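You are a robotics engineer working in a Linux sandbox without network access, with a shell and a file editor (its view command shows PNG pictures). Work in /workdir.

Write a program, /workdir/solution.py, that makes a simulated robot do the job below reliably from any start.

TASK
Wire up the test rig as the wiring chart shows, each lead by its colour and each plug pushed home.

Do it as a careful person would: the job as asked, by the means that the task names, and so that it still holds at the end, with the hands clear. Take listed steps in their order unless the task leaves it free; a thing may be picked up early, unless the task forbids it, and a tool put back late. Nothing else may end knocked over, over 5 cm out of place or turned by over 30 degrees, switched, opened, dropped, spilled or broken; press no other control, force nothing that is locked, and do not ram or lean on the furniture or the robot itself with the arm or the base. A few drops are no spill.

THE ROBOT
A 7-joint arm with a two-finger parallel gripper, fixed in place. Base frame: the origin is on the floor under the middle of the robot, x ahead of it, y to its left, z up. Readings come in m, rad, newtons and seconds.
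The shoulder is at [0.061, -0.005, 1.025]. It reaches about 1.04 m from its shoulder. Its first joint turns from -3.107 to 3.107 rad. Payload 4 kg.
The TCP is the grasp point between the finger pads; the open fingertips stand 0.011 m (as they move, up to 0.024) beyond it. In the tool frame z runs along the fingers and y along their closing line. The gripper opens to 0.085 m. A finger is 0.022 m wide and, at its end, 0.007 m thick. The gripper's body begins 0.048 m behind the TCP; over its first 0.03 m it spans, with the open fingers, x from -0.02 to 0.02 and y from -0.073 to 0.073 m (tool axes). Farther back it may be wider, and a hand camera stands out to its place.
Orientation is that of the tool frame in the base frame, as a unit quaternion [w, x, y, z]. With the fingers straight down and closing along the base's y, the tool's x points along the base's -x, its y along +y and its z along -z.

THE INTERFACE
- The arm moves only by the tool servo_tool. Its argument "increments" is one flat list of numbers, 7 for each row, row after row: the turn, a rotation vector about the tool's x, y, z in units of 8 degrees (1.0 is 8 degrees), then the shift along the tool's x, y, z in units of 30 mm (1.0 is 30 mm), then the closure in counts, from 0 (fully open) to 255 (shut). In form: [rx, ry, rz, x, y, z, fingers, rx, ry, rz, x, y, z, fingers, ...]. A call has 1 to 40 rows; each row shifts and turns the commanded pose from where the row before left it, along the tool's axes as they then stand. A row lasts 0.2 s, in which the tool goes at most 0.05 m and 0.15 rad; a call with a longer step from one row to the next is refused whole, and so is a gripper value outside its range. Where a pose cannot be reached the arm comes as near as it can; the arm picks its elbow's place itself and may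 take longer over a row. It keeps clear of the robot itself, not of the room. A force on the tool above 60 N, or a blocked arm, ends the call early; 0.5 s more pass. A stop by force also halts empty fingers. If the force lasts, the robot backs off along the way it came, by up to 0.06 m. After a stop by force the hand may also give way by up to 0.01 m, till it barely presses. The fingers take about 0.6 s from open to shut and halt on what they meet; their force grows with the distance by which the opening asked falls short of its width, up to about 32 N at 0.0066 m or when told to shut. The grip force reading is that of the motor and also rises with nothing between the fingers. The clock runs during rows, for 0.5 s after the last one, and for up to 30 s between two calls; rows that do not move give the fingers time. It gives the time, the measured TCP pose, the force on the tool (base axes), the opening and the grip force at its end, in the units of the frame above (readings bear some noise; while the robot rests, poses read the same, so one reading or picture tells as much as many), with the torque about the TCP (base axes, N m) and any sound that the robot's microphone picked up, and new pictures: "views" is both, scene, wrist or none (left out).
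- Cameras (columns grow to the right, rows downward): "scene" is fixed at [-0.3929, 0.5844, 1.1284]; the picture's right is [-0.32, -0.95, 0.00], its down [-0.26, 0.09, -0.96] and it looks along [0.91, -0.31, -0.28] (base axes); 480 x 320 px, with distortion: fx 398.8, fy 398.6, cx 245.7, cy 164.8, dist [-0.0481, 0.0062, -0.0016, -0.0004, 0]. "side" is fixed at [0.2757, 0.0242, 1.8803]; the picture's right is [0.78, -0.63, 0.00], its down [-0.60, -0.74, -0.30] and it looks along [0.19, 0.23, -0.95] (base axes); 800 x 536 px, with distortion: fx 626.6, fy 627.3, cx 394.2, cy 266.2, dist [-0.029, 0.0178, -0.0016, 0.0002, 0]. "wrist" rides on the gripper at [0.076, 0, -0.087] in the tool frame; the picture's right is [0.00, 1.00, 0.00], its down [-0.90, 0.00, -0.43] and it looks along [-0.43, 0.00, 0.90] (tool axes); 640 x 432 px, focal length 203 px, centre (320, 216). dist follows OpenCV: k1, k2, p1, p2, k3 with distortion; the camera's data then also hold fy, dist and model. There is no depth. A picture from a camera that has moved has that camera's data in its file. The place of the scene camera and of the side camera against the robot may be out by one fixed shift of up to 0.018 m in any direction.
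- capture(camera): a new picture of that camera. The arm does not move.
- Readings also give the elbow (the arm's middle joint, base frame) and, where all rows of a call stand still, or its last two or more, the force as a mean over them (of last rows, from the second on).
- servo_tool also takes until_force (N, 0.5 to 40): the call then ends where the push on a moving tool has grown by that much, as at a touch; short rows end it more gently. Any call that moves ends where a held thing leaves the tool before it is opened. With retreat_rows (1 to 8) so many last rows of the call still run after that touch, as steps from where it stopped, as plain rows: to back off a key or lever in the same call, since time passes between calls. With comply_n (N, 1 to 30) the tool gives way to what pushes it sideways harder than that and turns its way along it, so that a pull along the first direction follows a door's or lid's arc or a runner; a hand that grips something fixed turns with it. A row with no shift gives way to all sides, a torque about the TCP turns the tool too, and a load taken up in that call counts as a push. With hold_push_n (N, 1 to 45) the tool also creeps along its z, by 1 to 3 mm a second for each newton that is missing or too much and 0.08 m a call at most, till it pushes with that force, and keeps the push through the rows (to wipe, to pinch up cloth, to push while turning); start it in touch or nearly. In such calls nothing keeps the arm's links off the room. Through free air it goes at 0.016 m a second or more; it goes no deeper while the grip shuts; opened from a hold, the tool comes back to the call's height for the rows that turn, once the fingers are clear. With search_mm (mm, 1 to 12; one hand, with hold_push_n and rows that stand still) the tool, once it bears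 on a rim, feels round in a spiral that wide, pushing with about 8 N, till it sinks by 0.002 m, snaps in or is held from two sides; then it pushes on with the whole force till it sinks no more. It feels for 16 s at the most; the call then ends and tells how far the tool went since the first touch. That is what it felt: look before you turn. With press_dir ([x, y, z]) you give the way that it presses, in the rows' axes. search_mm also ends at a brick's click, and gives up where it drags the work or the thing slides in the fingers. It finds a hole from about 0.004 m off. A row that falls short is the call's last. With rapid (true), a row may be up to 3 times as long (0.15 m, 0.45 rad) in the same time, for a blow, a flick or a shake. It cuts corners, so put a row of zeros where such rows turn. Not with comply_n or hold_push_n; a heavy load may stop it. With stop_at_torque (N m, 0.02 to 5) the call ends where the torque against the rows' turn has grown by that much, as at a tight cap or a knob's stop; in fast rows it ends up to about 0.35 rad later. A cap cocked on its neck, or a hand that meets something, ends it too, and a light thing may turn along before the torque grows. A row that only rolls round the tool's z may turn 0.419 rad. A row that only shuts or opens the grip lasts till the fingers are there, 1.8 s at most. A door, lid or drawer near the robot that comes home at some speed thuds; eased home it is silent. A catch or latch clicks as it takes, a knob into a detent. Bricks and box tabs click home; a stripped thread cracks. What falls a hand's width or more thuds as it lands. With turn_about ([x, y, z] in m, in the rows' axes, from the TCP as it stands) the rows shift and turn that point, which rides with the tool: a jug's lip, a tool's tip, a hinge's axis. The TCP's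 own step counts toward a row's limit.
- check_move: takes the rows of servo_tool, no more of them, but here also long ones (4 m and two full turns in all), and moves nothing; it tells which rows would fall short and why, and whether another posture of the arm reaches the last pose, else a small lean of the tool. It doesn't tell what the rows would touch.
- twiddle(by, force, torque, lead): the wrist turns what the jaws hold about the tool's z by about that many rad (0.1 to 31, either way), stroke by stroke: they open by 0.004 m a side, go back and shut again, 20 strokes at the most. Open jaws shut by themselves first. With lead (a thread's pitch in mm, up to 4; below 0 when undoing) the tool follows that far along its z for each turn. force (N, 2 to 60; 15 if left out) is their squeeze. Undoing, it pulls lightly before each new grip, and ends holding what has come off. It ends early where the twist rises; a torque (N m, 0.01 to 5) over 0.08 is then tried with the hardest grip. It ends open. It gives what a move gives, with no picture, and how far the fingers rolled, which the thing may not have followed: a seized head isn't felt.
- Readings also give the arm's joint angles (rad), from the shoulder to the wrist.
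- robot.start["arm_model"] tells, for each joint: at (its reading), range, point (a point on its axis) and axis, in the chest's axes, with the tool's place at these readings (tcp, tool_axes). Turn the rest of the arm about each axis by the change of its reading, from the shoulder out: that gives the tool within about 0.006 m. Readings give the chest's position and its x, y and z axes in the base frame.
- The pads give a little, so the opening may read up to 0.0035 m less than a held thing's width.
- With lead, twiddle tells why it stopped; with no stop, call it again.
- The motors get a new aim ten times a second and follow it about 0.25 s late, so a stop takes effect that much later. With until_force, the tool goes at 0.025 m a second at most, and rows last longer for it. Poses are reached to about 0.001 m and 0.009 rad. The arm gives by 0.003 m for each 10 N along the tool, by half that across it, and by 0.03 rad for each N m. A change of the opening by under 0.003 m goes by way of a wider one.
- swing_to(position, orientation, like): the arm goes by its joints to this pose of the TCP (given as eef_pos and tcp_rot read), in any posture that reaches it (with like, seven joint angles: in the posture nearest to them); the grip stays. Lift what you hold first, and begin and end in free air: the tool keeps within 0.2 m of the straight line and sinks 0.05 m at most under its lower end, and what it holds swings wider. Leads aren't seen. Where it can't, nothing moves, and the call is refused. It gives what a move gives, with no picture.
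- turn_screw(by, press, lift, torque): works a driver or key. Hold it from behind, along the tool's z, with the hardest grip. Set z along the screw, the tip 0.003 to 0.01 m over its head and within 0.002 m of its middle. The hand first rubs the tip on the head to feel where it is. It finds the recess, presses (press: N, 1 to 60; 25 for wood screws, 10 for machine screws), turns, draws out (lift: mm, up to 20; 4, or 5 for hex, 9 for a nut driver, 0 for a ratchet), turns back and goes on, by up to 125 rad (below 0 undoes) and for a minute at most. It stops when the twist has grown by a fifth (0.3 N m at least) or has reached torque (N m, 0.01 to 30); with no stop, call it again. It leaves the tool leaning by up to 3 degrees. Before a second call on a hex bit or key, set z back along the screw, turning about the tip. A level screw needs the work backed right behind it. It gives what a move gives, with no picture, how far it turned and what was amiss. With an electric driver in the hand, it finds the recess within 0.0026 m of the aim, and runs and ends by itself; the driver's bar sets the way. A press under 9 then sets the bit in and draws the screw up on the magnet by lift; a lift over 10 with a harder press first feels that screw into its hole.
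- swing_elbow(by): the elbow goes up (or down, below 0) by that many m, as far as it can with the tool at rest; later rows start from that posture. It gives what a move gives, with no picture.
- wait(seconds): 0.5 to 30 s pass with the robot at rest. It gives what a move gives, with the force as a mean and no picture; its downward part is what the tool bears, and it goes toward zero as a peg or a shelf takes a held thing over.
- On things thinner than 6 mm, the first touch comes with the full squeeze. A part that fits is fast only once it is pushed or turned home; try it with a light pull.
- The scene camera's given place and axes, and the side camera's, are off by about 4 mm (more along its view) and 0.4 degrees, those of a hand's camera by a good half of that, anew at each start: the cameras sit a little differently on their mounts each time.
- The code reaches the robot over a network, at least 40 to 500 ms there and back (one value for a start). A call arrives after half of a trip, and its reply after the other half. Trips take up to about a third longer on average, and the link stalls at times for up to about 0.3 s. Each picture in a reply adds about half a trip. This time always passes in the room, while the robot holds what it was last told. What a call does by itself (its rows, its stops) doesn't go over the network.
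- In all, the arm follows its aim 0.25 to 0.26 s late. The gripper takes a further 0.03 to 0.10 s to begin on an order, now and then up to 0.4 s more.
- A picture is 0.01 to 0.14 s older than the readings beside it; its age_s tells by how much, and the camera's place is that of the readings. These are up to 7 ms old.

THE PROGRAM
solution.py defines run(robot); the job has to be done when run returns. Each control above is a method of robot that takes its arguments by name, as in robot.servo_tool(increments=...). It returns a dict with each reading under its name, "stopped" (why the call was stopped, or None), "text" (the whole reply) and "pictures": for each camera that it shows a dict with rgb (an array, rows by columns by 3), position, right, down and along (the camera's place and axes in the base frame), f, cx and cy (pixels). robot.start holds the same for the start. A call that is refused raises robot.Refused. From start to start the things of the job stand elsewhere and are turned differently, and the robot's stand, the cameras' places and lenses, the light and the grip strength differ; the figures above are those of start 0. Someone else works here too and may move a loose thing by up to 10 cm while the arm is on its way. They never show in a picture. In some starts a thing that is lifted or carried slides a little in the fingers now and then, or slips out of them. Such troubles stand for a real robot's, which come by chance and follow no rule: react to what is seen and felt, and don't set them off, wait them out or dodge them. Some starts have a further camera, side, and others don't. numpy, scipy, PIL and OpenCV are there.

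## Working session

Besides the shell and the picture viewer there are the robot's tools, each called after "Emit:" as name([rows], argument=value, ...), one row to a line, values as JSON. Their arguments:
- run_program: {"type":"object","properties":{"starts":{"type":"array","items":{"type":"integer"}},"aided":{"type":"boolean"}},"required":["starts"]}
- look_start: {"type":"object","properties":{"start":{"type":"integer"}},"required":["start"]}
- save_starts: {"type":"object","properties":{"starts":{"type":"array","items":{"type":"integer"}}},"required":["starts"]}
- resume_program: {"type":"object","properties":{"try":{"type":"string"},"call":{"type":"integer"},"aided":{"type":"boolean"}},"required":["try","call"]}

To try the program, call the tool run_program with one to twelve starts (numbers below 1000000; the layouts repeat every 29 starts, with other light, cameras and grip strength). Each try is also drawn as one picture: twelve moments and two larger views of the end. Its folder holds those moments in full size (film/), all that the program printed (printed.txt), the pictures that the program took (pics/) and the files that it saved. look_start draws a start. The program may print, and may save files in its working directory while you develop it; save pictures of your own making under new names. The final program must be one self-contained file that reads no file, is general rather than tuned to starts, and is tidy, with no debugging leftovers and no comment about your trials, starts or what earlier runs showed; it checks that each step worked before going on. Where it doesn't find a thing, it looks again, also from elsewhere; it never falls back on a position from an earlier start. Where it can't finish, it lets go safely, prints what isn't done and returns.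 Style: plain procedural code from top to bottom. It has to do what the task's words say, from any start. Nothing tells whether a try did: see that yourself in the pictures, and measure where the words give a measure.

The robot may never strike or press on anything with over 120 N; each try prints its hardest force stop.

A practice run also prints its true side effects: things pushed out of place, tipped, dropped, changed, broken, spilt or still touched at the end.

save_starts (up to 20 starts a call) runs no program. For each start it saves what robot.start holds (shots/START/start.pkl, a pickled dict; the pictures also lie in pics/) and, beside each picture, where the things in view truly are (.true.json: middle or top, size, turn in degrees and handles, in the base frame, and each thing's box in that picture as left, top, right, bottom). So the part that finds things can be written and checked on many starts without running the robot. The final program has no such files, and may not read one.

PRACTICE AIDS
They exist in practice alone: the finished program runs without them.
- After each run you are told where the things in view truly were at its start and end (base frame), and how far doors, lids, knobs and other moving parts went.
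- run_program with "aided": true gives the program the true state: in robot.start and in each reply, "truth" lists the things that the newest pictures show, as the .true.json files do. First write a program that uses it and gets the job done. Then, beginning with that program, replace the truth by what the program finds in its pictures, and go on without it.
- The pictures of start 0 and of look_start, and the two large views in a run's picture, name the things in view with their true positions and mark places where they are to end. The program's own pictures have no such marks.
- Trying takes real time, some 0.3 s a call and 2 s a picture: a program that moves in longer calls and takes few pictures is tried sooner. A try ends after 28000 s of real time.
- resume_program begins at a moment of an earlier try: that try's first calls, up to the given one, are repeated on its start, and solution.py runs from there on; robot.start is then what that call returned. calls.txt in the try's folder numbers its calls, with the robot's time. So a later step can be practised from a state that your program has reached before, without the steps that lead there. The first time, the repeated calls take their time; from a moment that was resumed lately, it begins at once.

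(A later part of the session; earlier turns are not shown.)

```bash
cd /workdir; sed -n 830,1230p dev/main.py
```

```text
def hidden_by(course, share, other_share):
    """The points of a course at which another lead's colour takes up most of its width."""
    ways = np.diff(course, axis=0)[:, None]
    steps = course[:-1, None] + ways * np.linspace(0, 1, 6)[:, None]
    across = (ways / length_of(ways)[..., None])[..., ::-1] * (1, -1)
    widths = sum(on_map(share, steps + across * offset) for offset in np.linspace(-0.006, 0.006, 13))
    full = np.median(widths) * np.where(np.arange(len(widths))[:, None] < 4, 3.3, 1)  # the body comes first
    return steps[(widths < 0.45 * full) & (on_map(cv2.dilate(other_share, disc(3)), steps) > 0.6)]


def near(points, others, within):
    """For each point, whether one of the others is that near."""
    return (np.linalg.norm(points[:, None] - others, axis=-1) < within).any(1)


def read_leads(views):
    """The unfinished leads: their loose plugs, the points that they cover and the leads that lie on them."""
    maps, shown = bench_map(views, lambda view: {**view["share"], "value": view["value"], "peak": view["peak"]}, 0.008)
    shares = {colour: maps[colour] * ~too_broad(maps[colour]) for colour in CHART}
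    leads = {}
    for colour in CHART:
        if len(anchors(colour)) < 2:
            plugs = loose_plugs(colour, shares[colour], maps["value"] + ~shown)
            points = [course_of(plug)[np.r_[np.ones(6), plug["cord"][:, 3]] > 0.4] for plug in plugs]
            leads[colour] = {"plugs": plugs, "share": shares[colour], "under": {},
                             "points": np.vstack([np.empty((0, 2))] + points)}
    for colour, other in itertools.permutations(CHART, 2):
        for plug in leads[colour]["plugs"] if colour in leads else []:
            lit = np.clip(maps["peak"] - 0.45, 0, 0.8) if other == "black" else 1  # paint bleeds into black
            gaps = hidden_by(course_of(plug), shares[colour] * lit, shares[other])
            if other in leads:
                gaps = gaps[near(gaps, leads[other]["points"], 0.007)]
            else:
                gaps = gaps[(loop_depth(other, gaps) > -0.15) & (colour != "black")]
            if len(gaps):
                leads[colour]["under"][other] = gaps
    # Black looks broken at any crossing, so there the coloured lead decides.
    for colour in leads:
        if "black" in leads[colour]["under"] and "black" in leads:
            leads["black"]["under"].pop(colour, None)
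    return leads


def survey_bench(wander):
    """Look down on the bench, from places that vary if wander is set; gives the views."""
    shift = state["dice"].uniform((-0.05, -0.005, -0.01), (0.05, 0.04, 0.03)) * wander
    places = [np.array([x, -0.155, 0.31]) + shift for x in (-0.27, 0.0, 0.27)]
    if tool_pose()[0][0] > 0:
        places.reverse()
    views = []
    for place in places:
        poses = [camera_pose(place * (narrow, 1, 1), 0.0, 8 * DEG) for narrow in (1.0, 0.85, 0.7, 0.5)]
        pose = next((pose for pose in poses if within_reach(*pose)), poses[-1])
        views.append(read_bench(look_from(*route(pose))))
    straighten_arm(pose)
    return views


def find_leads(wander):
    """Survey the bench, again from other places while a plug is missing; gives the best views and their leads."""
    surveys = []
    while len(surveys) < 3 and all(missing for missing, _, _ in surveys):
        views = survey_bench(wander or bool(surveys))
        leads = read_leads(views)
        missing = len(SOCKETS) - len(state["seated"]) - sum(len(lead["plugs"]) for lead in leads.values())
        note("missing", missing) if missing else None
        surveys.append((missing, views, leads))
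    _, views, leads = min(surveys, key=lambda survey: survey[0])
    state["loose"] = [plug for lead in leads.values() for plug in lead["plugs"]]
    return views, leads


def clutter_maps(views, colour, plug):
    """Maps of what lies in the fingers' way: the other cords, and bulky things but for this plug."""
    def layer(view):
        own = silhouette(view, plug_solids(colour, plug), 3) if plug else np.zeros_like(view["hand"])
        painted = {name: view["share"][name] > 0.5 for name in CHART if name != "black"}
        near_paint = cv2.dilate(np.max(list(painted.values()), 0).astype(np.uint8), disc(2)) > 0
        leads = {**painted, "black": (view["value"] < 0.6) & ~near_paint}
        others = np.max([mask for name, mask in leads.items() if name != colour], 0)
        return {"others": others, "all": others | (leads[colour] & ~own)}

    maps, _ = bench_map(views, layer, 0.004)
    floor = cv2.dilate(cv2.morphologyEx(maps["all"], cv2.MORPH_OPEN, disc(16)), disc(2))
    bulky = cv2.morphologyEx(maps["all"], cv2.MORPH_OPEN, disc(5))
    cords = cv2.morphologyEx(maps["others"], cv2.MORPH_OPEN, np.ones((3, 3)))  # drops slivers of shadow
    for other in state["loose"]:
        if other["colour"] != colour:  # its metal tip has no colour to show it by
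            tip = (plug_solids(other["colour"], other)[2][:, :2] - MAP_LOW) / MAP_STEP
            cv2.fillConvexPoly(bulky, cv2.convexHull(np.round(tip).astype(np.int32)), 1.0)
    return {"cords": cords * (1 - floor), "bulky": bulky * (1 - floor)}


# ---------------------------------------------------------------- choosing a grip

def plug_hold(plug):
    """A plug as a thing to grip. Its yaw is counted so that turning it to 0 lays the cord in a U."""
    left, right = CHART[plug["colour"]]
    anchor = next(iter(anchors(plug["colour"])), None)
    far_end = plug["cord"][-1, :2] + 0.025 * plug_axes(plug["cord"][-1, 2])[:2, 0]
    if anchor is not None:
        far_end = socket_place(anchor)[:2] - (0, 0.04)
    chord = plug["place"][:2] - far_end
    socket = (left if chord[0] < 0 else right) if anchor is None else left + right - anchor
    outward = (90 if socket == left else -90) * DEG
    chord_yaw = outward + wrap(yaw_of(chord) - outward)
    return {**plug, "socket": socket, "anchor": anchor, "size": PLUG[plug["colour"]][:2], "tow": 0.0,
            "end": plug["place"][:2], "far_end": far_end,
            "yaw": chord_yaw + wrap(yaw_of(plug["axes"][:, 0]) - chord_yaw)}


def cord_holds(lead, cord):
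    """Places to grip a cord, given from its loose end on, so as to tow that end out."""
    return [{**lead, "place": np.array([x, y, CORD_WIDTH / 2]), "axes": plug_axes(yaw + np.pi), "yaw": wrap(yaw + np.pi),
             "size": (CORD_WIDTH, CORD_WIDTH), "tow": 0.025 + index * CORD_STEP}
            for index, (x, y, yaw, shown) in enumerate(cord[:30])
            if index % 3 == 2 and shown > 0.6 and (lead["anchor"] is None or y < -0.09 or abs(
                x - socket_place(lead["anchor"])[0]) > 0.06)]


@functools.cache
def grip_styles(on_cord):
    """Ways to grip with their cost, cheapest first. Only a direct one lets a plug go into its socket."""
    styles = []
    for flip, tilt, roll, swivel, back, gap, lift in itertools.product(
            (0, 180), (24, 18, 30, 13, 36, 0, 46), (0,) if on_cord else (0, -9, 9, -17, 17),
            (0, -10, 10, -20, 20, -30, 30), (0,) if on_cord else (0, 4, -8), (7, 4), (1.5, 5.5)):
        if lift > 2 and (on_cord or roll) or roll and abs(swivel) > 20:
            continue
        direct = not (on_cord or flip or roll) and abs(swivel) <= 20 and 13 <= tilt <= 36 and 0 <= back <= 4
        cost = (abs(tilt - (24 if direct else 10)) / 14 + abs(roll) / 3 + abs(swivel) / 10 + abs(back) / 5
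                + (7 - gap) / 4 + (lift - 1.5) / 2 + (0 if direct else 7) + (4 if on_cord else 0))
        styles.append({"cost": cost, "direct": direct, "flip": flip * DEG, "tilt": tilt * DEG, "roll": roll * DEG,
                       "swivel": swivel * DEG, "back": back / 1000, "gap": gap / 1000, "lift": lift / 1000})
    return sorted(styles, key=lambda style: style["cost"])


def grip_pose(hold, style):
    """The tool's pose and opening for a style of grip."""
    width, height = hold["size"]
    yaw = hold["yaw"] + style["swivel"] - np.copysign(style["flip"], hold["yaw"])
    pitch = np.arcsin(hold["axes"][2, 0]) * np.cos(yaw - hold["yaw"])
    frame = plug_axes(yaw, pitch, style["roll"])
    axes = frame @ lean(style["tilt"])
    opening = round(width / np.cos(style["swivel"]) + 2 * style["gap"] + 0.020 * abs(np.tan(style["swivel"])), 3)
    ahead = 0.011 if hold["tow"] else HALF_BODY - 0.0045 - style["back"] - 0.011 * np.cos(style["tilt"])
    place = hold["place"] + frame[:, 0] * ahead - axes[:, 2] * finger_reach(width)[1]
    lowest = min((place + hand_points(span) @ axes.T)[:, 2].min() for span in (opening, width))
    bottom = max(hold["place"][2] - height / 2, 0) + (0.0005 if hold["tow"] else style["lift"])
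    return (place + frame[:, 2] * (bottom - lowest) / frame[2, 2], axes, yaw), opening


def clutter_cost(hold, pose, opening, clutter):
    """How much lies where the fingers come down and close."""
    across, beside = np.meshgrid(np.arange(-0.013, 0.0121, 0.002), np.arange(0, opening / 2 + 0.0095, 0.0015))
    ends = np.stack([across, beside, np.full_like(across, finger_reach(opening)[1])], -1)
    ends = pose[0] + np.vstack([ends, ends * (1, -1, 1)]) @ pose[1].T
    on_top = np.vstack([beside, beside]) < hold["size"][0] / 2 - 0.001
    weight = np.where(on_top, 1.5, np.where(ends[..., 2] < 0.0052, 1.0, 0.12))
    return (weight * on_map(clutter["cords"], ends) + ~on_top * on_map(clutter["bulky"], ends)).sum() / 2


def socket_pose(socket, held, out):
    """The tool's pose that holds a plug this far out from its seat."""
    seat = seated_plug(socket)
    axes = seat["axes"] @ held["axes"].T
    return seat["place"] - AHEAD * out - axes @ held["place"], axes, 0.0


def plan_grip(holds, clutter, direct_only=False):
    """The cheapest grip on any of the holds that is within reach and clear of the rig; else None."""
    best = None
    for hold in holds:
        failed, setbacks = state["failed_grips"][hold["colour"]], state["setbacks"][hold["colour"]]
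        for style in grip_styles(hold["tow"] > 0):
            cost = style["cost"] + hold["tow"] * 40 + 20 * (hold["place"][1] < BENCH_EDGE + 0.008)
            if best and cost >= best["cost"]:
                break
            if direct_only and not style["direct"]:
                continue
            pose, opening = grip_pose(hold, style)
            if not (within_reach(*pose) and within_reach(*shifted(pose, UP * 0.06))):
                continue
            axes = plug_axes(0.0) @ lean(style["tilt"])
            if style["direct"] and not all(within_reach(socket_place(hold["socket"]) + (0, -out, 0.015), axes, 0.0)
                                           for out in (0.02, 0.06)):
                continue
            room = clearance(pose, opening)
            if room < 0.002:
                continue
            cost += max(0.006 - room, 0) * 600 + clutter_cost(hold, pose, opening, clutter)
            cost += 3 * failed.count(grip_kind(hold, style)) + state["dice"].random() * min(setbacks / 2, 2)
            if not best or cost < best["cost"]:
                best = {**style, "cost": cost, "hold": hold, "pose": pose, "opening": opening}
    return best


def grip_kind(hold, style):
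    return hold["socket"], round(hold["tow"] / 0.04), style["direct"], bool(style["roll"]), bool(style["flip"])


# ---------------------------------------------------------------- choosing what to do next

def harm_maps(colour, wanted, leads):
    """Maps of the harm that a lead does by lying there, by snagging there and by being carried over it.

    Lying harms most in the wanted lead's way. Carried over a lead that lies on it, it winds round that one.
    """
    grid = map_grid(0.0)
    lying = 2 * ((grid[..., 1] > BOARD[0][1] - 0.012) & (abs(grid[..., 0]) < BOARD[1][0] + 0.012)).astype(np.float32)
    snags, winding = lying.copy(), np.zeros_like(lying)
    for other in CHART.keys() - {colour}:
        loop = np.clip(loop_depth(other, grid) / 0.15 + 1, 0, 3).astype(np.float32)
        taken = np.zeros_like(lying)
        for point in leads[other]["points"] if other in leads else []:
            cv2.circle(taken, np.round((point - MAP_LOW) / MAP_STEP).astype(int).tolist(), 15, 1.0, -1)
        taken = cv2.GaussianBlur(taken, (0, 0), 5)
        lying += loop * (1.5 if other == wanted or anchors(other) else 0.05) + taken * (3 if other == wanted else 0.7)
        snags += loop * (0 if other in leads else 2) + taken * 2
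        winding += taken * 4 * (other in leads[colour]["under"])
    upper = [plug["place"][:2] for other in leads[colour]["under"] if other in leads for plug in leads[other]["plugs"]]
    return {"colour": colour, "lying": lying, "snags": snags, "winding": winding, "upper": upper,
            "soon": colour == wanted}


def towards(starts, goal, most):
    """The points reached by going from each start toward the goal, by at most this far."""
    ways = goal - starts
    return starts + ways * np.minimum(most / (length_of(ways) + 1e-6), 1)[..., None]


def side_of(point, starts, ends):
    """On which side of each stretch a point lies: 1 or -1, and 0 beyond its ends."""
    ways, offsets = ends - starts, point - starts
    along = (ways * offsets).sum(-1) / (ways ** 2 + 1e-9).sum(-1)
    return np.sign(ways[..., 0] * offsets[..., 1] - ways[..., 1] * offsets[..., 0]) * (abs(along - 0.5) < 0.55)


def drag(harm, end, far_end, goal, spans):
    """The cost of carrying one end of a loose lead to a goal, and where the far end comes to lie.

    The far end follows once the lead is taut, at a span that goes from the first to the second one given.
    It snags on what it passes, and a lead that gets too slack on the way folds and twists.
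    One that sweeps over a plug of a lead that lies on it winds round that lead.
    """
    cost, slack, first_span, before = 0, 0, length_of(end - far_end), end
    for share, span in np.linspace((0, spans[0]), (1, spans[1]), 16)[1:]:
        held = end + (goal - end) * share
        slack = np.maximum(slack, np.minimum(span, first_span) - length_of(held - far_end))
        drawn = towards(held, far_end, span)
        cost += length_of(drawn - far_end) * (10 + on_map(harm["snags"], drawn) / 0.014)
        cost += length_of(held - before) * on_map(harm["winding"], held) / 0.014
        cost += sum(12 * (side_of(plug, before, far_end) * side_of(plug, held, drawn) < 0) for plug in harm["upper"])
        before, far_end = held, drawn
    return cost + 15 * slack + 300 * np.maximum(slack - 0.07, 0), far_end


def plugging_cost(harm, end, far_end):
    """How hard the near ends of loose leads are to get at, and how badly the far ones fare as those are plugged in."""
    left, right = state["socket_x"][list(CHART[harm["colour"]])]
    x = np.where(end[..., 0] < far_end[..., 0], left, right)
    goal = np.stack([x, np.full_like(x, -0.06)], -1)
    cost, far_end = drag(harm, end, far_end, goal, (LEAD_LENGTH, CORD_LENGTH))
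    cost += 300 * np.maximum(end[..., 1] + 0.06, 0) * (abs(end[..., 0]) < BOARD[1][0])
    # A stiff cord that stays straight may push its far end over the edge of the bench.
    pushed = goal[..., 1] + CORD_LENGTH * (far_end - goal)[..., 1] / (length_of(far_end - goal) + 1e-6)
    cost += 200 * np.maximum(BENCH_EDGE + 0.02 - pushed, 0)
    return cost + on_map(harm["snags"], far_end) + 60 * np.maximum(far_end[..., 1] + 0.05, 0)


def line_cost(harm, start, end):
    return on_map(harm["lying"], np.linspace(start, end, 24)).mean(0) * length_of(end - start) / 0.014


def lying_cost(harm, end, far_end):
    """How badly loose leads lie that run straight between these ends."""
    plugging = np.minimum(plugging_cost(harm, end, far_end), plugging_cost(harm, far_end, end))
    tips = (end - far_end) * 0.08
    return line_cost(harm, end + tips, far_end - tips) + plugging * (1 if harm["soon"] else 0.3)


def shoving_cost(harm, end, far_end, spots, span):
    """The cost of drawing a loose lead taut to each spot, and where its far end comes to lie."""
    cost, drawn = drag(harm, end, far_end, spots, (span, span))
    cost += 1.5 + 4 * length_of(spots - end) + 80 * np.maximum(span + 0.012 - length_of(spots - far_end), 0)
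    return cost + 30 * np.maximum(-0.245 - spots[..., 1], 0), drawn


def free_spots(hold, harm):
    """Places to draw the held part of a lead to, each with its cost, best first."""
    way, landing = length_of(SPOTS - hold["end"]), towards(SPOTS, hold["end"], hold["tow"])
    if hold["anchor"] is None:
        cost, far_ends = shoving_cost(harm, hold["place"][:2], hold["far_end"], SPOTS, LEAD_LENGTH - hold["tow"])
        # The lead either stays so, or its other end is shoved as well.
        again, ends = shoving_cost(harm, far_ends[:, None], SPOTS[:, None], SPOTS[::5], LEAD_LENGTH)
        again += lying_cost(harm, np.broadcast_to(SPOTS[::5], ends.shape), ends)
        lying = lying_cost(harm, SPOTS, far_ends)
        no_better = lying > 0.8 * lying_cost(harm, hold["end"][None], hold["far_end"][None])
        cost += np.minimum(lying, again.min(1) + 0.5) + 5 * no_better
    else:
        cost = 8 * way + 500 * np.maximum(length_of(SPOTS - hold["far_end"]) + hold["tow"] - 0.85 * CORD_LENGTH, 0)
        cost += 6 * length_of(SPOTS - socket_place(hold["socket"])[:2] - (0, -0.12))
        cost += 30 * np.maximum(-0.245 - SPOTS[:, 1], 0) + line_cost(harm, SPOTS, towards(SPOTS, hold["far_end"], 0.04))
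    cost += 200 * np.maximum(hold["tow"] + (0.05 if hold["tow"] else 0.015) - way, 0)
    cost += 100 * np.maximum(landing[:, 1] + 0.09, 0)
    cost += line_cost(harm, SPOTS, landing) + 3 * on_map(harm["lying"], landing)
    cost += state["dice"].random(len(SPOTS)) * min(state["setbacks"][hold["colour"]] / 2, 2)
    return [(cost[index], np.r_[SPOTS[index], hold["size"][1] / 2]) for index in np.argsort(cost)]


def lies_awkwardly(colour, leads):
    """Whether a loose lead is better shoved to another place before it is plugged in."""
    if anchors(colour) or len(leads[colour]["plugs"]) < 2 or state["shoves"][colour] >= SHOVES:
        return False
    holds, harm = [plug_hold(plug) for plug in leads[colour]["plugs"]], harm_maps(colour, colour, leads)
    cost = min(plugging_cost(harm, hold["end"][None], hold["far_end"][None])[0] for hold in holds)
    note("plugging", colour, cost)
    return bool(cost > 3.5 and cost > 1.5 + min(free_spots(hold, harm)[0][0] for hold in holds))


def plan_lead(colour, wanted, leads, views, shove):
    """The best next grip on a lead, to plug it in or to shove it aside: on a plug if it can be had, else on the cord."""
    lead, harm, plans = leads[colour], harm_maps(colour, wanted, leads), []
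    options = [(plug, [plug_hold(plug)] + cord_holds(plug_hold(plug), plug["cord"])) for plug in lead["plugs"]]
    if anchors(colour) and not options:
        anchor, = anchors(colour)
        cord = cord_from_socket(anchor, views, lead["share"])
        end = {"colour": colour, "anchor": anchor, "socket": sum(CHART[colour]) - anchor,
               "end": cord[0, :2], "far_end": socket_place(anchor)[:2] - (0, 0.04)}
        options = [(None, cord_holds(end, cord))]
    for plug, holds in options:
        if shove and anchors(colour) and plug:
            gaps = np.vstack([gaps for other, gaps in lead["under"].items() if other not in leads])
            beyond = np.flatnonzero(near(course_of(plug), gaps, 0.01)).max(initial=0) * CORD_STEP
            holds = [hold for hold in holds if hold["tow"] > beyond]
        plan = plan_grip(holds, clutter_maps(views, colour, plug))
        if plan:
            hold, plan["awkward"] = plan["hold"], plan["cost"] > 6
            if shove:
                plan["cost"] = plan["cost"] / 2 + free_spots(hold, harm)[0][0] + 8 * (depth_in_loops(hold["place"]) > 0)
            elif hold["anchor"] is None:
                plan["cost"] += 1.5 * plugging_cost(harm, hold["end"][None], hold["far_end"][None])[0]
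            plans.append({**plan, "plug": plug, "harm": harm, "shove": shove})
    return min(plans, key=lambda plan: plan["cost"], default=None)


def in_the_way(colour, leads):
    """The leads to shove aside before this one is plugged in, lest they get hooked; the topmost first.

    They are those that lie on it or where its loop will lie, those that lie on them in turn,
    and the lead itself if it lies under a loop.
    """
    lead = leads[colour]
    names = [name for name, other in leads.items()
             if name in lead["under"] or (loop_depth(colour, other["points"]) > 0).any()]
    names = [name for name in leads if name != colour and not anchors(name) and
             (name in names or any(name in leads[lower]["under"] for lower in names))]
    names.sort(key=lambda name: len(leads[name]["under"]))
    if anchors(colour):
        if lead["under"].keys() - leads.keys() and depth_in_loops(lead["plugs"][0]["place"]) > -0.1:
            names.append(colour)
    elif depth_in_loops(lead["points"]) > 0.05:
        names.append(colour)
    return [name for name in names if state["shoves"][name] < SHOVES]


def crowding(colour, leads):
    """The loose leads that lie so near to a plug of this one that they hinder the fingers."""
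    places = np.array([plug["place"][:2] for plug in leads[colour]["plugs"]]).reshape(-1, 2)
    return [name for name, other in leads.items() if name != colour and not anchors(name)
            and state["shoves"][name] < SHOVES and near(places, other["points"], 0.026).any()]


def plan_next(views, leads):
    """The next grip: a begun lead comes first, then one with little in its way, near the rig."""
    obstacles = {colour: in_the_way(colour, leads) for colour in leads}
    note("leads", *[f"{c}:{len(l['plugs'])}" + "".join(" <" + o for o in l["under"]) + "".join(" !" + o for o in obstacles[c]) + ";" for c, l in leads.items()])

    def urgency(colour):
        nearness = np.mean([plug["place"][1] for plug in leads[colour]["plugs"]] or [-0.3])
        bother = sum(1 + 2 * (name != colour and bool(leads[name]["under"])) for name in obstacles[colour])
        return (3 * len(anchors(colour)) + 0.3 * (colour == state["last"]) + nearness - 0.3 * bother
                - 0.15 * state["setbacks"][colour])

    def first_shove(names, colour):
        return next(filter(None, (plan_lead(name, colour, leads, views, True) for name in names)), None)

    for colour in sorted(leads, key=urgency, reverse=True):
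        plan = first_shove(obstacles[colour] or [colour] * lies_awkwardly(colour, leads), colour)
        plan = plan or plan_lead(colour, colour, leads, views, False)
        if not plan or plan["awkward"] and not plan["shove"]:
            plan = first_shove(crowding(colour, leads), colour) or plan
        if plan:
            state["last"] = colour
            return plan
    return None


# ---------------------------------------------------------------- picking up and putting down
```

```bash
cd /workdir; sed -n 1230,1610p dev/main.py
```

```text
# ---------------------------------------------------------------- picking up and putting down

def look_closely(plan):
    """Look at the plug from two near places and plan the grip anew; the hand ends just above it."""
    hold, colour = plan["hold"], plan["hold"]["colour"]
    above = shifted(plan["pose"], UP * HOVER)
    state["grip"] = grip_for(plan["opening"] + 0.008 * fits(above, plan["opening"] + 0.008, CLOSE))
    beside = [shifted(above, plug_axes(above[2]) @ (-back, side, 0.06))
              for back, side in ((0.04, 0.055), (0.04, -0.055), (0, 0.085), (0, -0.085), (0.04, 0))]
    beside = next((pose for pose in beside if fits(pose, 0.04, 0.015)), shifted(above, UP * 0.06))
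    views = [read_bench(look_from(*route(shifted(beside, UP * 0.04)), beside))]
    if hold["tow"]:
        ridge = cord_ridge(bench_map(views, lambda view: {"cord": view["share"][colour]}, 0.003)[0]["cord"])
        beside_cord = hold["place"] + np.arange(-0.012, 0.0121, 0.001)[:, None] * hold["axes"][:, 1]
        shown = cv2.GaussianBlur(on_map(ridge, beside_cord)[None], (0, 0), 1.5)[0]
        if shown.max() < 0.4:
            raise Trouble("the cord is no longer there")
        hold = {**hold, "place": beside_cord[shown.argmax()]}
    else:
        maps, shown = bench_map(views, lambda view: {"plug": view["share"][colour]}, 0.008)
        if on_map(cv2.blur(np.maximum(maps["plug"], ~shown), (9, 9)), hold["place"][None])[0] < 0.3:
            state["doubted"].append(hold["place"])
            raise Trouble("the plug is no longer there")
        views.append(read_bench(look_from(*route(shifted(above, UP * 0.05)), above)))
        hold = plug_hold({**hold, **measure_plug(views, hold)})
    clutter = clutter_maps(views, colour, plan["plug"] if hold["tow"] else hold)
    fresh = plan_grip([hold], clutter)
    if not fresh:
        raise Trouble("no grip was found")
    return {**plan, **fresh}


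def measure_plug(views, plug):
    """The pose of a plug on the bench; it is taken to lie flat unless it plainly does not."""
    colour = plug["colour"]
    width, height = PLUG[colour][:2]
    flat = {"place": np.r_[plug["place"][:2], height / 2], "axes": plug_axes(yaw_of(plug["axes"][:, 0]))}
    flat = fit_plug(views, colour, flat, (10, 10, 0.05, 0.1, 0.1, 20))
    flat = fit_plug(views, colour, flat, (3, 3, 0.05, 0.1, 0.1, 5))
    free = fit_plug(views, colour, flat, (3, 3, 5, 5, 10, 5))
    pitch = np.arcsin(free["axes"][2, 0])
    raised = free["place"][2] > max(width, height) / 2 + 0.0015 and free["misfit"] < 0.7 * flat["misfit"] - 0.005
    note("measure", colour, flat["place"], flat["misfit"], "free", free["shift"], free["misfit"], "raised", raised)
    best = {**free, "axes": plug_axes(yaw_of(free["axes"][:, 0]), pitch)} if raised else flat
    if best["misfit"] > 0.35:
        state["doubted"].append(plug["place"])
        raise Trouble("what lies there is not the plug")
    return {"place": best["place"], "axes": best["axes"]}


def take_hold(plan):
    """Come down, shut the fingers and check their width; gives the held thing's pose in the tool frame."""
    hold, pose = plan["hold"], plan["pose"]
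    state["grip"] = grip_for(plan["opening"])
    above = shifted(pose, UP * HOVER)
    if abs(pose[2] - state["yaw"]) > 25 * DEG:
        approach(shifted(present_pose(), UP * 0.07))
        approach(*route(shifted(above, UP * 0.07)))
    approach(*route(above), stride=0.02, rest=2)
    settle(above, 0.001)
    move(shifted(pose, UP * 0.004), stride=0.004, until_force=6)
    if tool_pose()[0][2] > pose[0][2] + 0.0075:
        raise Trouble("the fingers came down on something")
    move(pose, stride=0.0015, until_force=4, rest=3)
    while np.linalg.norm(tool_force()) > 2:
        note("bears", tool_force(), (tool_pose()[0] - pose[0]) * 1000)
        if tool_pose()[0][2] > pose[0][2] + 0.002:
            raise Trouble("the fingers bear on something")
        move(shifted(present_pose(), UP * 0.001), rest=3)
    reply = set_grip(SHUT, 4)
    place, axes = tool_pose()
    note("grip", hold["colour"], "opening", reply["opening"], "off", (place - pose[0]) * 1000, "force", tool_force())
    width, height = hold["size"]
    slop = 0.0045 if plan["roll"] else 0.0015
    if not (0.0008 if hold["tow"] else height - 0.0015) < reply["opening"] < width + slop:
        raise Trouble("the fingers did not close on the lead alone")
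    along = hold["axes"][:, 0] - axes[:, 1] * (hold["axes"][:, 0] @ axes[:, 1])
    along /= np.linalg.norm(along)
    left = axes[:, 1] * np.sign(axes[:, 1] @ hold["axes"][:, 1])
    return {"place": axes.T @ (hold["place"] - place) * (1, 0, 1),
            "axes": axes.T @ np.stack([along, left, np.cross(along, left)], 1)}


def carry(*poses):
    """Move a held lead, gently enough to stop at a snag."""
    opening = state["reply"]["opening"]
    reply = move(*poses, stride=0.02, twist=0.1, until_force=SNAG)
    if reply["opening"] < 0.6 * opening:
        raise Trouble("the lead slipped out of the fingers")
    if reply["stopped"]:
        raise Trouble("the lead is caught: " + reply["stopped"])


def lift_clear(held):
    """Lift what is held to the carrying height, and away from the rig."""
    place, axes, yaw = present_pose()
    _, y, z = place + axes @ held["place"]
    raised = (place + UP * (CARRY_HEIGHT - z), axes, yaw)
    carry(shifted(present_pose(), UP * 0.012 - AHEAD * 0.003 * (y > -0.06)),
          shifted(raised, AHEAD * min(-0.075 - y, 0)))


def laying_pose(plan, held, spot, turn, roll):
    """The tool's pose that has the held part at a spot, turned and rolled, or as near as the bench allows."""
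    _, axes, yaw = plan["pose"]
    axes = turn_z(turn) @ axes
    axes = Rotation.from_rotvec(axes @ held["axes"][:, 0] * roll).as_matrix() @ axes
    place = spot + UP * 0.001 - axes @ held["place"]
    lowest = (place + hand_points(plan["hold"]["size"][0] + 0.006) @ axes.T)[:, 2].min()
    return place + UP * max(0.0015 - lowest, 0), axes, yaw + turn


def choose_laying(plan, held, clutter, rolls):
    """The spot, turn and roll at which to lay the held part of a lead so that its plug is easy to grip."""
    hold, options = plan["hold"], []
    for spot_cost, spot in free_spots(hold, plan["harm"]):
        if options and (spot_cost > min(options)[0] or len(options) > 120):
            break
        straight = wrap(yaw_of(spot[:2] - hold["far_end"]) - hold["yaw"]) if hold["anchor"] is None else 0.0
        facing = np.clip(hold["yaw"] + straight, -60 * DEG, 60 * DEG) - hold["yaw"]
        turns = {straight, straight / 2, 0.0} if hold["tow"] else {straight, (straight + facing) / 2, facing}
        for turn, (rank, roll) in itertools.product(turns, enumerate(rolls)):
            if not fits(laying_pose(plan, held, spot, turn, roll), plan["opening"], 0.01):
                continue
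            cost = spot_cost + 2 * abs(turn - straight) + 8 * rank
            if not hold["tow"] and not plan["shove"]:
                then = {**hold, "place": spot, "axes": plug_axes(hold["yaw"] + turn), "yaw": hold["yaw"] + turn}
                regrip = plan_grip([then], clutter, direct_only=True)
                cost += regrip["cost"] if regrip else 20
            options.append((cost, len(options), (spot, turn, roll)))
    if not options:
        raise Trouble("there is no free place for the lead")
    note("lay at", min(options)[2], "cost", min(options)[0], len(options))
    return min(options)[2]


def lay_down(plan, held, clutter, rolls=(0.0,)):
    """Put the held part of a lead on a free place; a roll tips a plug over onto its broad side."""
    spot, turn, roll = choose_laying(plan, held, clutter, rolls)
    pose = laying_pose(plan, held, spot, turn, roll)
    aloft = spot + UP * (CARRY_HEIGHT - spot[2]) - plug_axes(plan["hold"]["yaw"] + turn)[:, 0] * 0.012
    lift_clear(held)
    carry(*route(laying_pose(plan, held, aloft, turn, 0.0)))
    if roll:
        # Rolling farther in the air takes the rest of the lead along, which would else twist the plug back.
        farther = [laying_pose(plan, held, aloft + UP * 0.015, turn, roll * share) for share in (1.7, 1.5, 1.3)]
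        note("farther", [fits(pose, 0.02, 0.01) for pose in farther])
        carry(*[pose for pose in farther if fits(pose, 0.02, 0.01)][:1], laying_pose(plan, held, aloft, turn, roll))
    carry(shifted(pose, UP * 0.008))
    move(pose, stride=0.002, until_force=3)
    set_grip(grip_for(plan["hold"]["size"][0] + 0.006 if roll else plan["opening"]), 3)
    place, axes, yaw = present_pose()
    move((place - axes[:, 2] * 0.03, axes, yaw), stride=0.008)
    move(shifted(present_pose(), UP * 0.1))
    state["failed_grips"][plan["hold"]["colour"]].clear()


def let_go():
    """Set down whatever is held, right where it is, and raise the hand."""
    if state["grip"] == SHUT and state["reply"]["opening"] > 0.001:
        place, axes, yaw = present_pose()
        clear = (place + AHEAD * min(-0.085 - place[1], 0), axes, yaw)
        lowest = (place + hand_points(0.03) @ axes.T)[:, 2].min()
        if lowest < 0.012 or not move(clear, stride=0.004, until_force=SNAG)["stopped"]:
            move(shifted(present_pose(), UP * min(0.002 - lowest, 0)), stride=0.004, until_force=SNAG)
    if state["grip"] == SHUT:
        set_grip(grip_for(max(state["reply"]["opening"], 0.014) + 0.010), 3)
    move(shifted(present_pose(), UP * max(0.17 - tool_pose()[0][2], 0.01)), stride=0.02, until_force=30)


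# ---------------------------------------------------------------- plugging in

def see_held(colour, held):
    """The held plug's pose in the tool frame, by the newest picture; None where it has slid too far."""
    view = read_bench(newest_picture())
    place, axes = tool_pose()
    cases = silhouette(view, [corners(*block) for block in rig_blocks()[:2 + len(DEVICES)]], 1)
    view["hidden"] = cases | (hand_mask(view, 2) & (colour == "black"))
    fit = {"place": place + axes @ held["place"], "axes": axes @ held["axes"]}
    for _ in range(2):
        fit = fit_plug([view], colour, fit, (5, 1, 0.02, 0.1, 0.1, 1))
    seen = {"place": axes.T @ (fit["place"] - place), "axes": axes.T @ fit["axes"]}
    slid = (seen["place"] - held["place"]) @ held["axes"]
    note("held", colour, slid * 1000, fit["misfit"])
    return seen if fit["misfit"] < 0.25 and -0.004 < slid[0] < 0.008 else None


def still_out(held):
    """How far the held plug's body stands off the face of the rig."""
    place, axes = tool_pose()
    return -(place + axes @ held["place"])[1] - HALF_BODY


def push_home(held, search):
    """Feel the held plug into its socket, try it with a light pull and push it home; gives whether it is."""
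    reply = servo(still(5), hold_push_n=PUSH, search_mm=search, press_dir=(tool_pose()[1].T @ AHEAD).tolist())
    note("push", reply["stopped"], reply.get("the tool went since the first touch"), "heard", reply.get("heard"), "out", still_out(held) * 1000, tool_force())
    if still_out(held) > 0.006:
        return False
    for _ in range(2):
        move(shifted(present_pose(), AHEAD * 0.010), stride=0.001, until_force=PUSH - 5)
        depth = still_out(held)
        note("firm", depth * 1000, state["reply"].get("heard"), tool_force())
        servo(still(1))
        if depth < 0.003 and move(shifted(present_pose(), -AHEAD * 0.005), stride=0.0004, until_force=PULL)["stopped"]:
            note("pulled", still_out(held) * 1000, tool_force())
            if still_out(held) < depth + 0.0015:
                move(shifted(present_pose(), AHEAD * 0.005), stride=0.001, until_force=PULL * 2)
                note("home", still_out(held) * 1000, tool_force())
                return True
    return False


def leave_socket(socket):
    set_grip(grip_for(PLUG[LEAD_AT[socket]][0] + 0.011), 3)
    move(shifted(present_pose(), UP * 0.03 - AHEAD * 0.004), shifted(present_pose(), UP * 0.11 - AHEAD * 0.03),
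         stride=0.02)


def plug_in(plan, held):
    """Carry a held plug to its socket and push it home; gives whether it went."""
    colour, socket = plan["hold"]["colour"], plan["hold"]["socket"]
    tip = PLUG[colour][2]
    lift_clear(held)
    before = socket_pose(socket, held, tip + 0.022)
    carry(*route(shifted(before, UP * (CARRY_HEIGHT - SOCKET_HEIGHT) - AHEAD * 0.012)), before)
    for search in (3, 7):
        move(before, stride=0.01, rest=2, views="wrist")
        seen = see_held(colour, held)
        if not seen:
            return False
        move(socket_pose(socket, seen, tip + 0.005), stride=0.006, rest=1)
        settle(socket_pose(socket, seen, tip + 0.002), 0.0006)
        if push_home(seen, search):
            print(f"the {colour} plug is in {SOCKETS[socket][0]}")
            state["seated"].add(socket)
            leave_socket(socket)
            return True
        move(shifted(present_pose(), -AHEAD * max(tip + 0.008 - still_out(seen), 0)), stride=0.002)
    return False


def work_on(plan, views):
    """Grip as planned, then plug in or, where that is not yet possible, lay the lead out better."""
    colour = plan["hold"]["colour"]
    clutter = clutter_maps(views, colour, plan["plug"])
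    plan = look_closely(plan)
    state["failed_grips"][colour].append(grip_kind(plan["hold"], plan))
    note("plan", colour, plan["hold"]["socket"], plan["hold"]["place"], "yaw", round(plan["hold"]["yaw"] / DEG), "tow", plan["hold"]["tow"], *[f"{k} {round(plan[k] / DEG)}" for k in ("flip", "tilt", "roll", "swivel") if plan[k]], *[f"{k} {plan[k] * 1000}" for k in ("back", "gap", "lift")], "cost", plan["cost"], "SHOVE for " + str(state["last"]) if plan["shove"] else "DIRECT" if plan["direct"] else "STAGE")
    state["felt"].clear()
    held = take_hold(plan)
    width, height = plan["hold"]["size"]
    if plan["shove"]:
        state["shoves"][colour] += 1
        lay_down(plan, held, clutter)
    elif width > height and not plan["roll"] and state["reply"]["opening"] < (width + height) / 2:
        print(f"the {colour} plug lies on its narrow side; tipping it over")
        state["setbacks"][colour] += 0.5
        state["roll"] *= -1
        lay_down(plan, held, clutter, (state["roll"], -state["roll"]))
    elif not plan["direct"]:
        state["setbacks"][colour] += 0.5
        lay_down(plan, held, clutter)
    elif not plug_in(plan, held):
        print(f"the {colour} plug did not go in; taking a new grip")
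        state["setbacks"][colour] += 1
        lay_down(plan, held, clutter)


def check_seats():
    """Look along the row of sockets; gives those whose plugs are seen to be home."""
    views = []
    for x in np.linspace(-0.32, 0.32, 7) * (-1 if tool_pose()[0][0] > 0 else 1):
        poses = [camera_pose((x, -0.055, 0.20), 0.0, tilt * DEG) for tilt in (10, 20, 30)]
        views.append(read_bench(look_from(*route(next((pose for pose in poses if within_reach(*pose)), poses[0])))))
    return {socket for socket in range(len(SOCKETS)) if looks_home(socket, views)}


def looks_home(socket, views):
    """Whether the two nearest views show a socket's plug straight in it, with no gap."""
    seat = fit = seated_plug(socket)
    covers = [corners(*block) for block in rig_blocks()[:2 + len(DEVICES)]]
    if LEAD_AT[socket] == "black":  # its top may mirror the light
        covers.append(seat["place"] + corners((-0.0075, -0.0135, 0.006), (0.0075, 0.015, 0.006)))
    views = sorted(views, key=lambda view: abs(view["place"][0] - seat["place"][0]))[:2]
    views = [{**view, "hidden": view["hand"] | silhouette(view, covers, 1)} for view in views]
    for _ in range(2):
        fit = fit_plug(views, LEAD_AT[socket], fit, (5, 0.3, 0.3, 0.1, 0.1, 0.1))
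    note("seat", socket, socket in state["seated"], (fit["place"] - seat["place"]) * 1000, np.abs(fit["axes"] - seat["axes"]).max(), fit["misfit"])
    return (fit["misfit"] < 0.25 and (np.abs(fit["place"] - seat["place"]) < (0.002, 0.0016, 0.003)).all()
            and np.abs(fit["axes"] - seat["axes"]).max() < 0.06)


def press_again(socket):
    """Feel for the plug in a socket and push it home once more; gives whether it is there and holds."""
    width = PLUG[LEAD_AT[socket]][0]
    axes = plug_axes(0.0) @ lean(24 * DEG)
    plug = seated_plug(socket)["place"]
    pose = (plug - UP * 0.001 - AHEAD * 0.002 - axes[:, 2] * finger_reach(width)[1], axes, 0.0)
    state["grip"] = grip_for(width + 0.014)
    approach(*route(shifted(pose, UP * 0.08 - AHEAD * 0.02)))
    approach(shifted(pose, UP * HOVER), rest=2)
    settle(shifted(pose, UP * HOVER))
    move(pose, stride=0.003, until_force=4)
    place, axes = tool_pose()
    holds = (place[2] < pose[0][2] + 0.006 and abs(set_grip(SHUT, 4)["opening"] - width) < 0.0015
             and push_home({"place": axes.T @ (plug - place)}, 2))
    leave_socket(socket)
    return holds


def mend_seats():
    """Check the plugs by eye and the doubtful ones by touch; gives whether all that were home still are."""
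    home = check_seats()
    doubtful = state["seated"] - home - state["felt"]
    for socket in sorted(doubtful | home - state["seated"]):
        if press_again(socket):
            state["seated"].add(socket)
            state["felt"].add(socket)
        elif socket in doubtful:
            print(f"the plug in {SOCKETS[socket][0]} has come out")
            state["seated"].remove(socket)
            state["shoves"][LEAD_AT[socket]] = 0
    return not doubtful


def wire_up():
    """Work on one plug after another until all are seen to be home; gives whether they are."""
    troubled = False
    for _ in range(ROUNDS):
        colour = None
        try:
            if len(state["seated"]) == len(SOCKETS):
                if mend_seats():
                    return True
                continue
            if troubled and state["seated"]:
                mend_seats()
            views, leads = find_leads(wander=troubled)
            plan = plan_next(views, leads)
            troubled = not plan
            if plan:
                colour = plan["hold"]["colour"]
                work_on(plan, views)
        except (Trouble, state["robot"].Refused) as trouble:
            print(f"trouble with the {colour} lead: {trouble}" if colour else f"trouble while looking: {trouble}")
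            if colour:
                state["setbacks"][colour] += 1
            troubled = True
            let_go()
    return False


def fresh_state(robot, camera, shoulder):
    return {"robot": robot, "reply": robot.start, "grip": 0, "yaw": 0.0, "camera": camera, "base_shoulder": shoulder,
            "mount": np.zeros(6), "grey": np.full(3, 128.0), "socket_x": np.array([x for _, x in SOCKETS]),
            "seated": set(), "felt": set(), "loose": [], "doubted": [], "last": None, "roll": TIP_OVER,
            "dice": np.random.default_rng(1), "failed_grips": {colour: [] for colour in CHART},
            "setbacks": dict.fromkeys(CHART, 0), "shoves": dict.fromkeys(CHART, 0)}


def run(robot):
    place, axes = base_pose(robot.start)
    camera = axes.T @ (robot.start["pictures"]["wrist"]["position"] - place)
    shoulder = np.array(robot.start["chest position"]) + RIGHT * robot.start["arm_model"]["point"][0][0]
    state.update(fresh_state(robot, camera, shoulder))
    try:
        survey_rig()
        move(shifted(present_pose(), UP * 0.1))
    except (Trouble, robot.Refused) as trouble:
        print(f"Not done: no lead is plugged in, as {trouble}.")
        return
    note("rig", state["rig"], state["shoulder"])
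    done = wire_up()
    let_go()
    survey_bench(0)  # note(
    missing = [SOCKETS[socket][0] for socket in range(len(SOCKETS)) if socket not in state["seated"]]
    print("All twelve plugs are home." if done else f"Not done: {', '.join(missing) or 'the last check of the plugs'}.")
```

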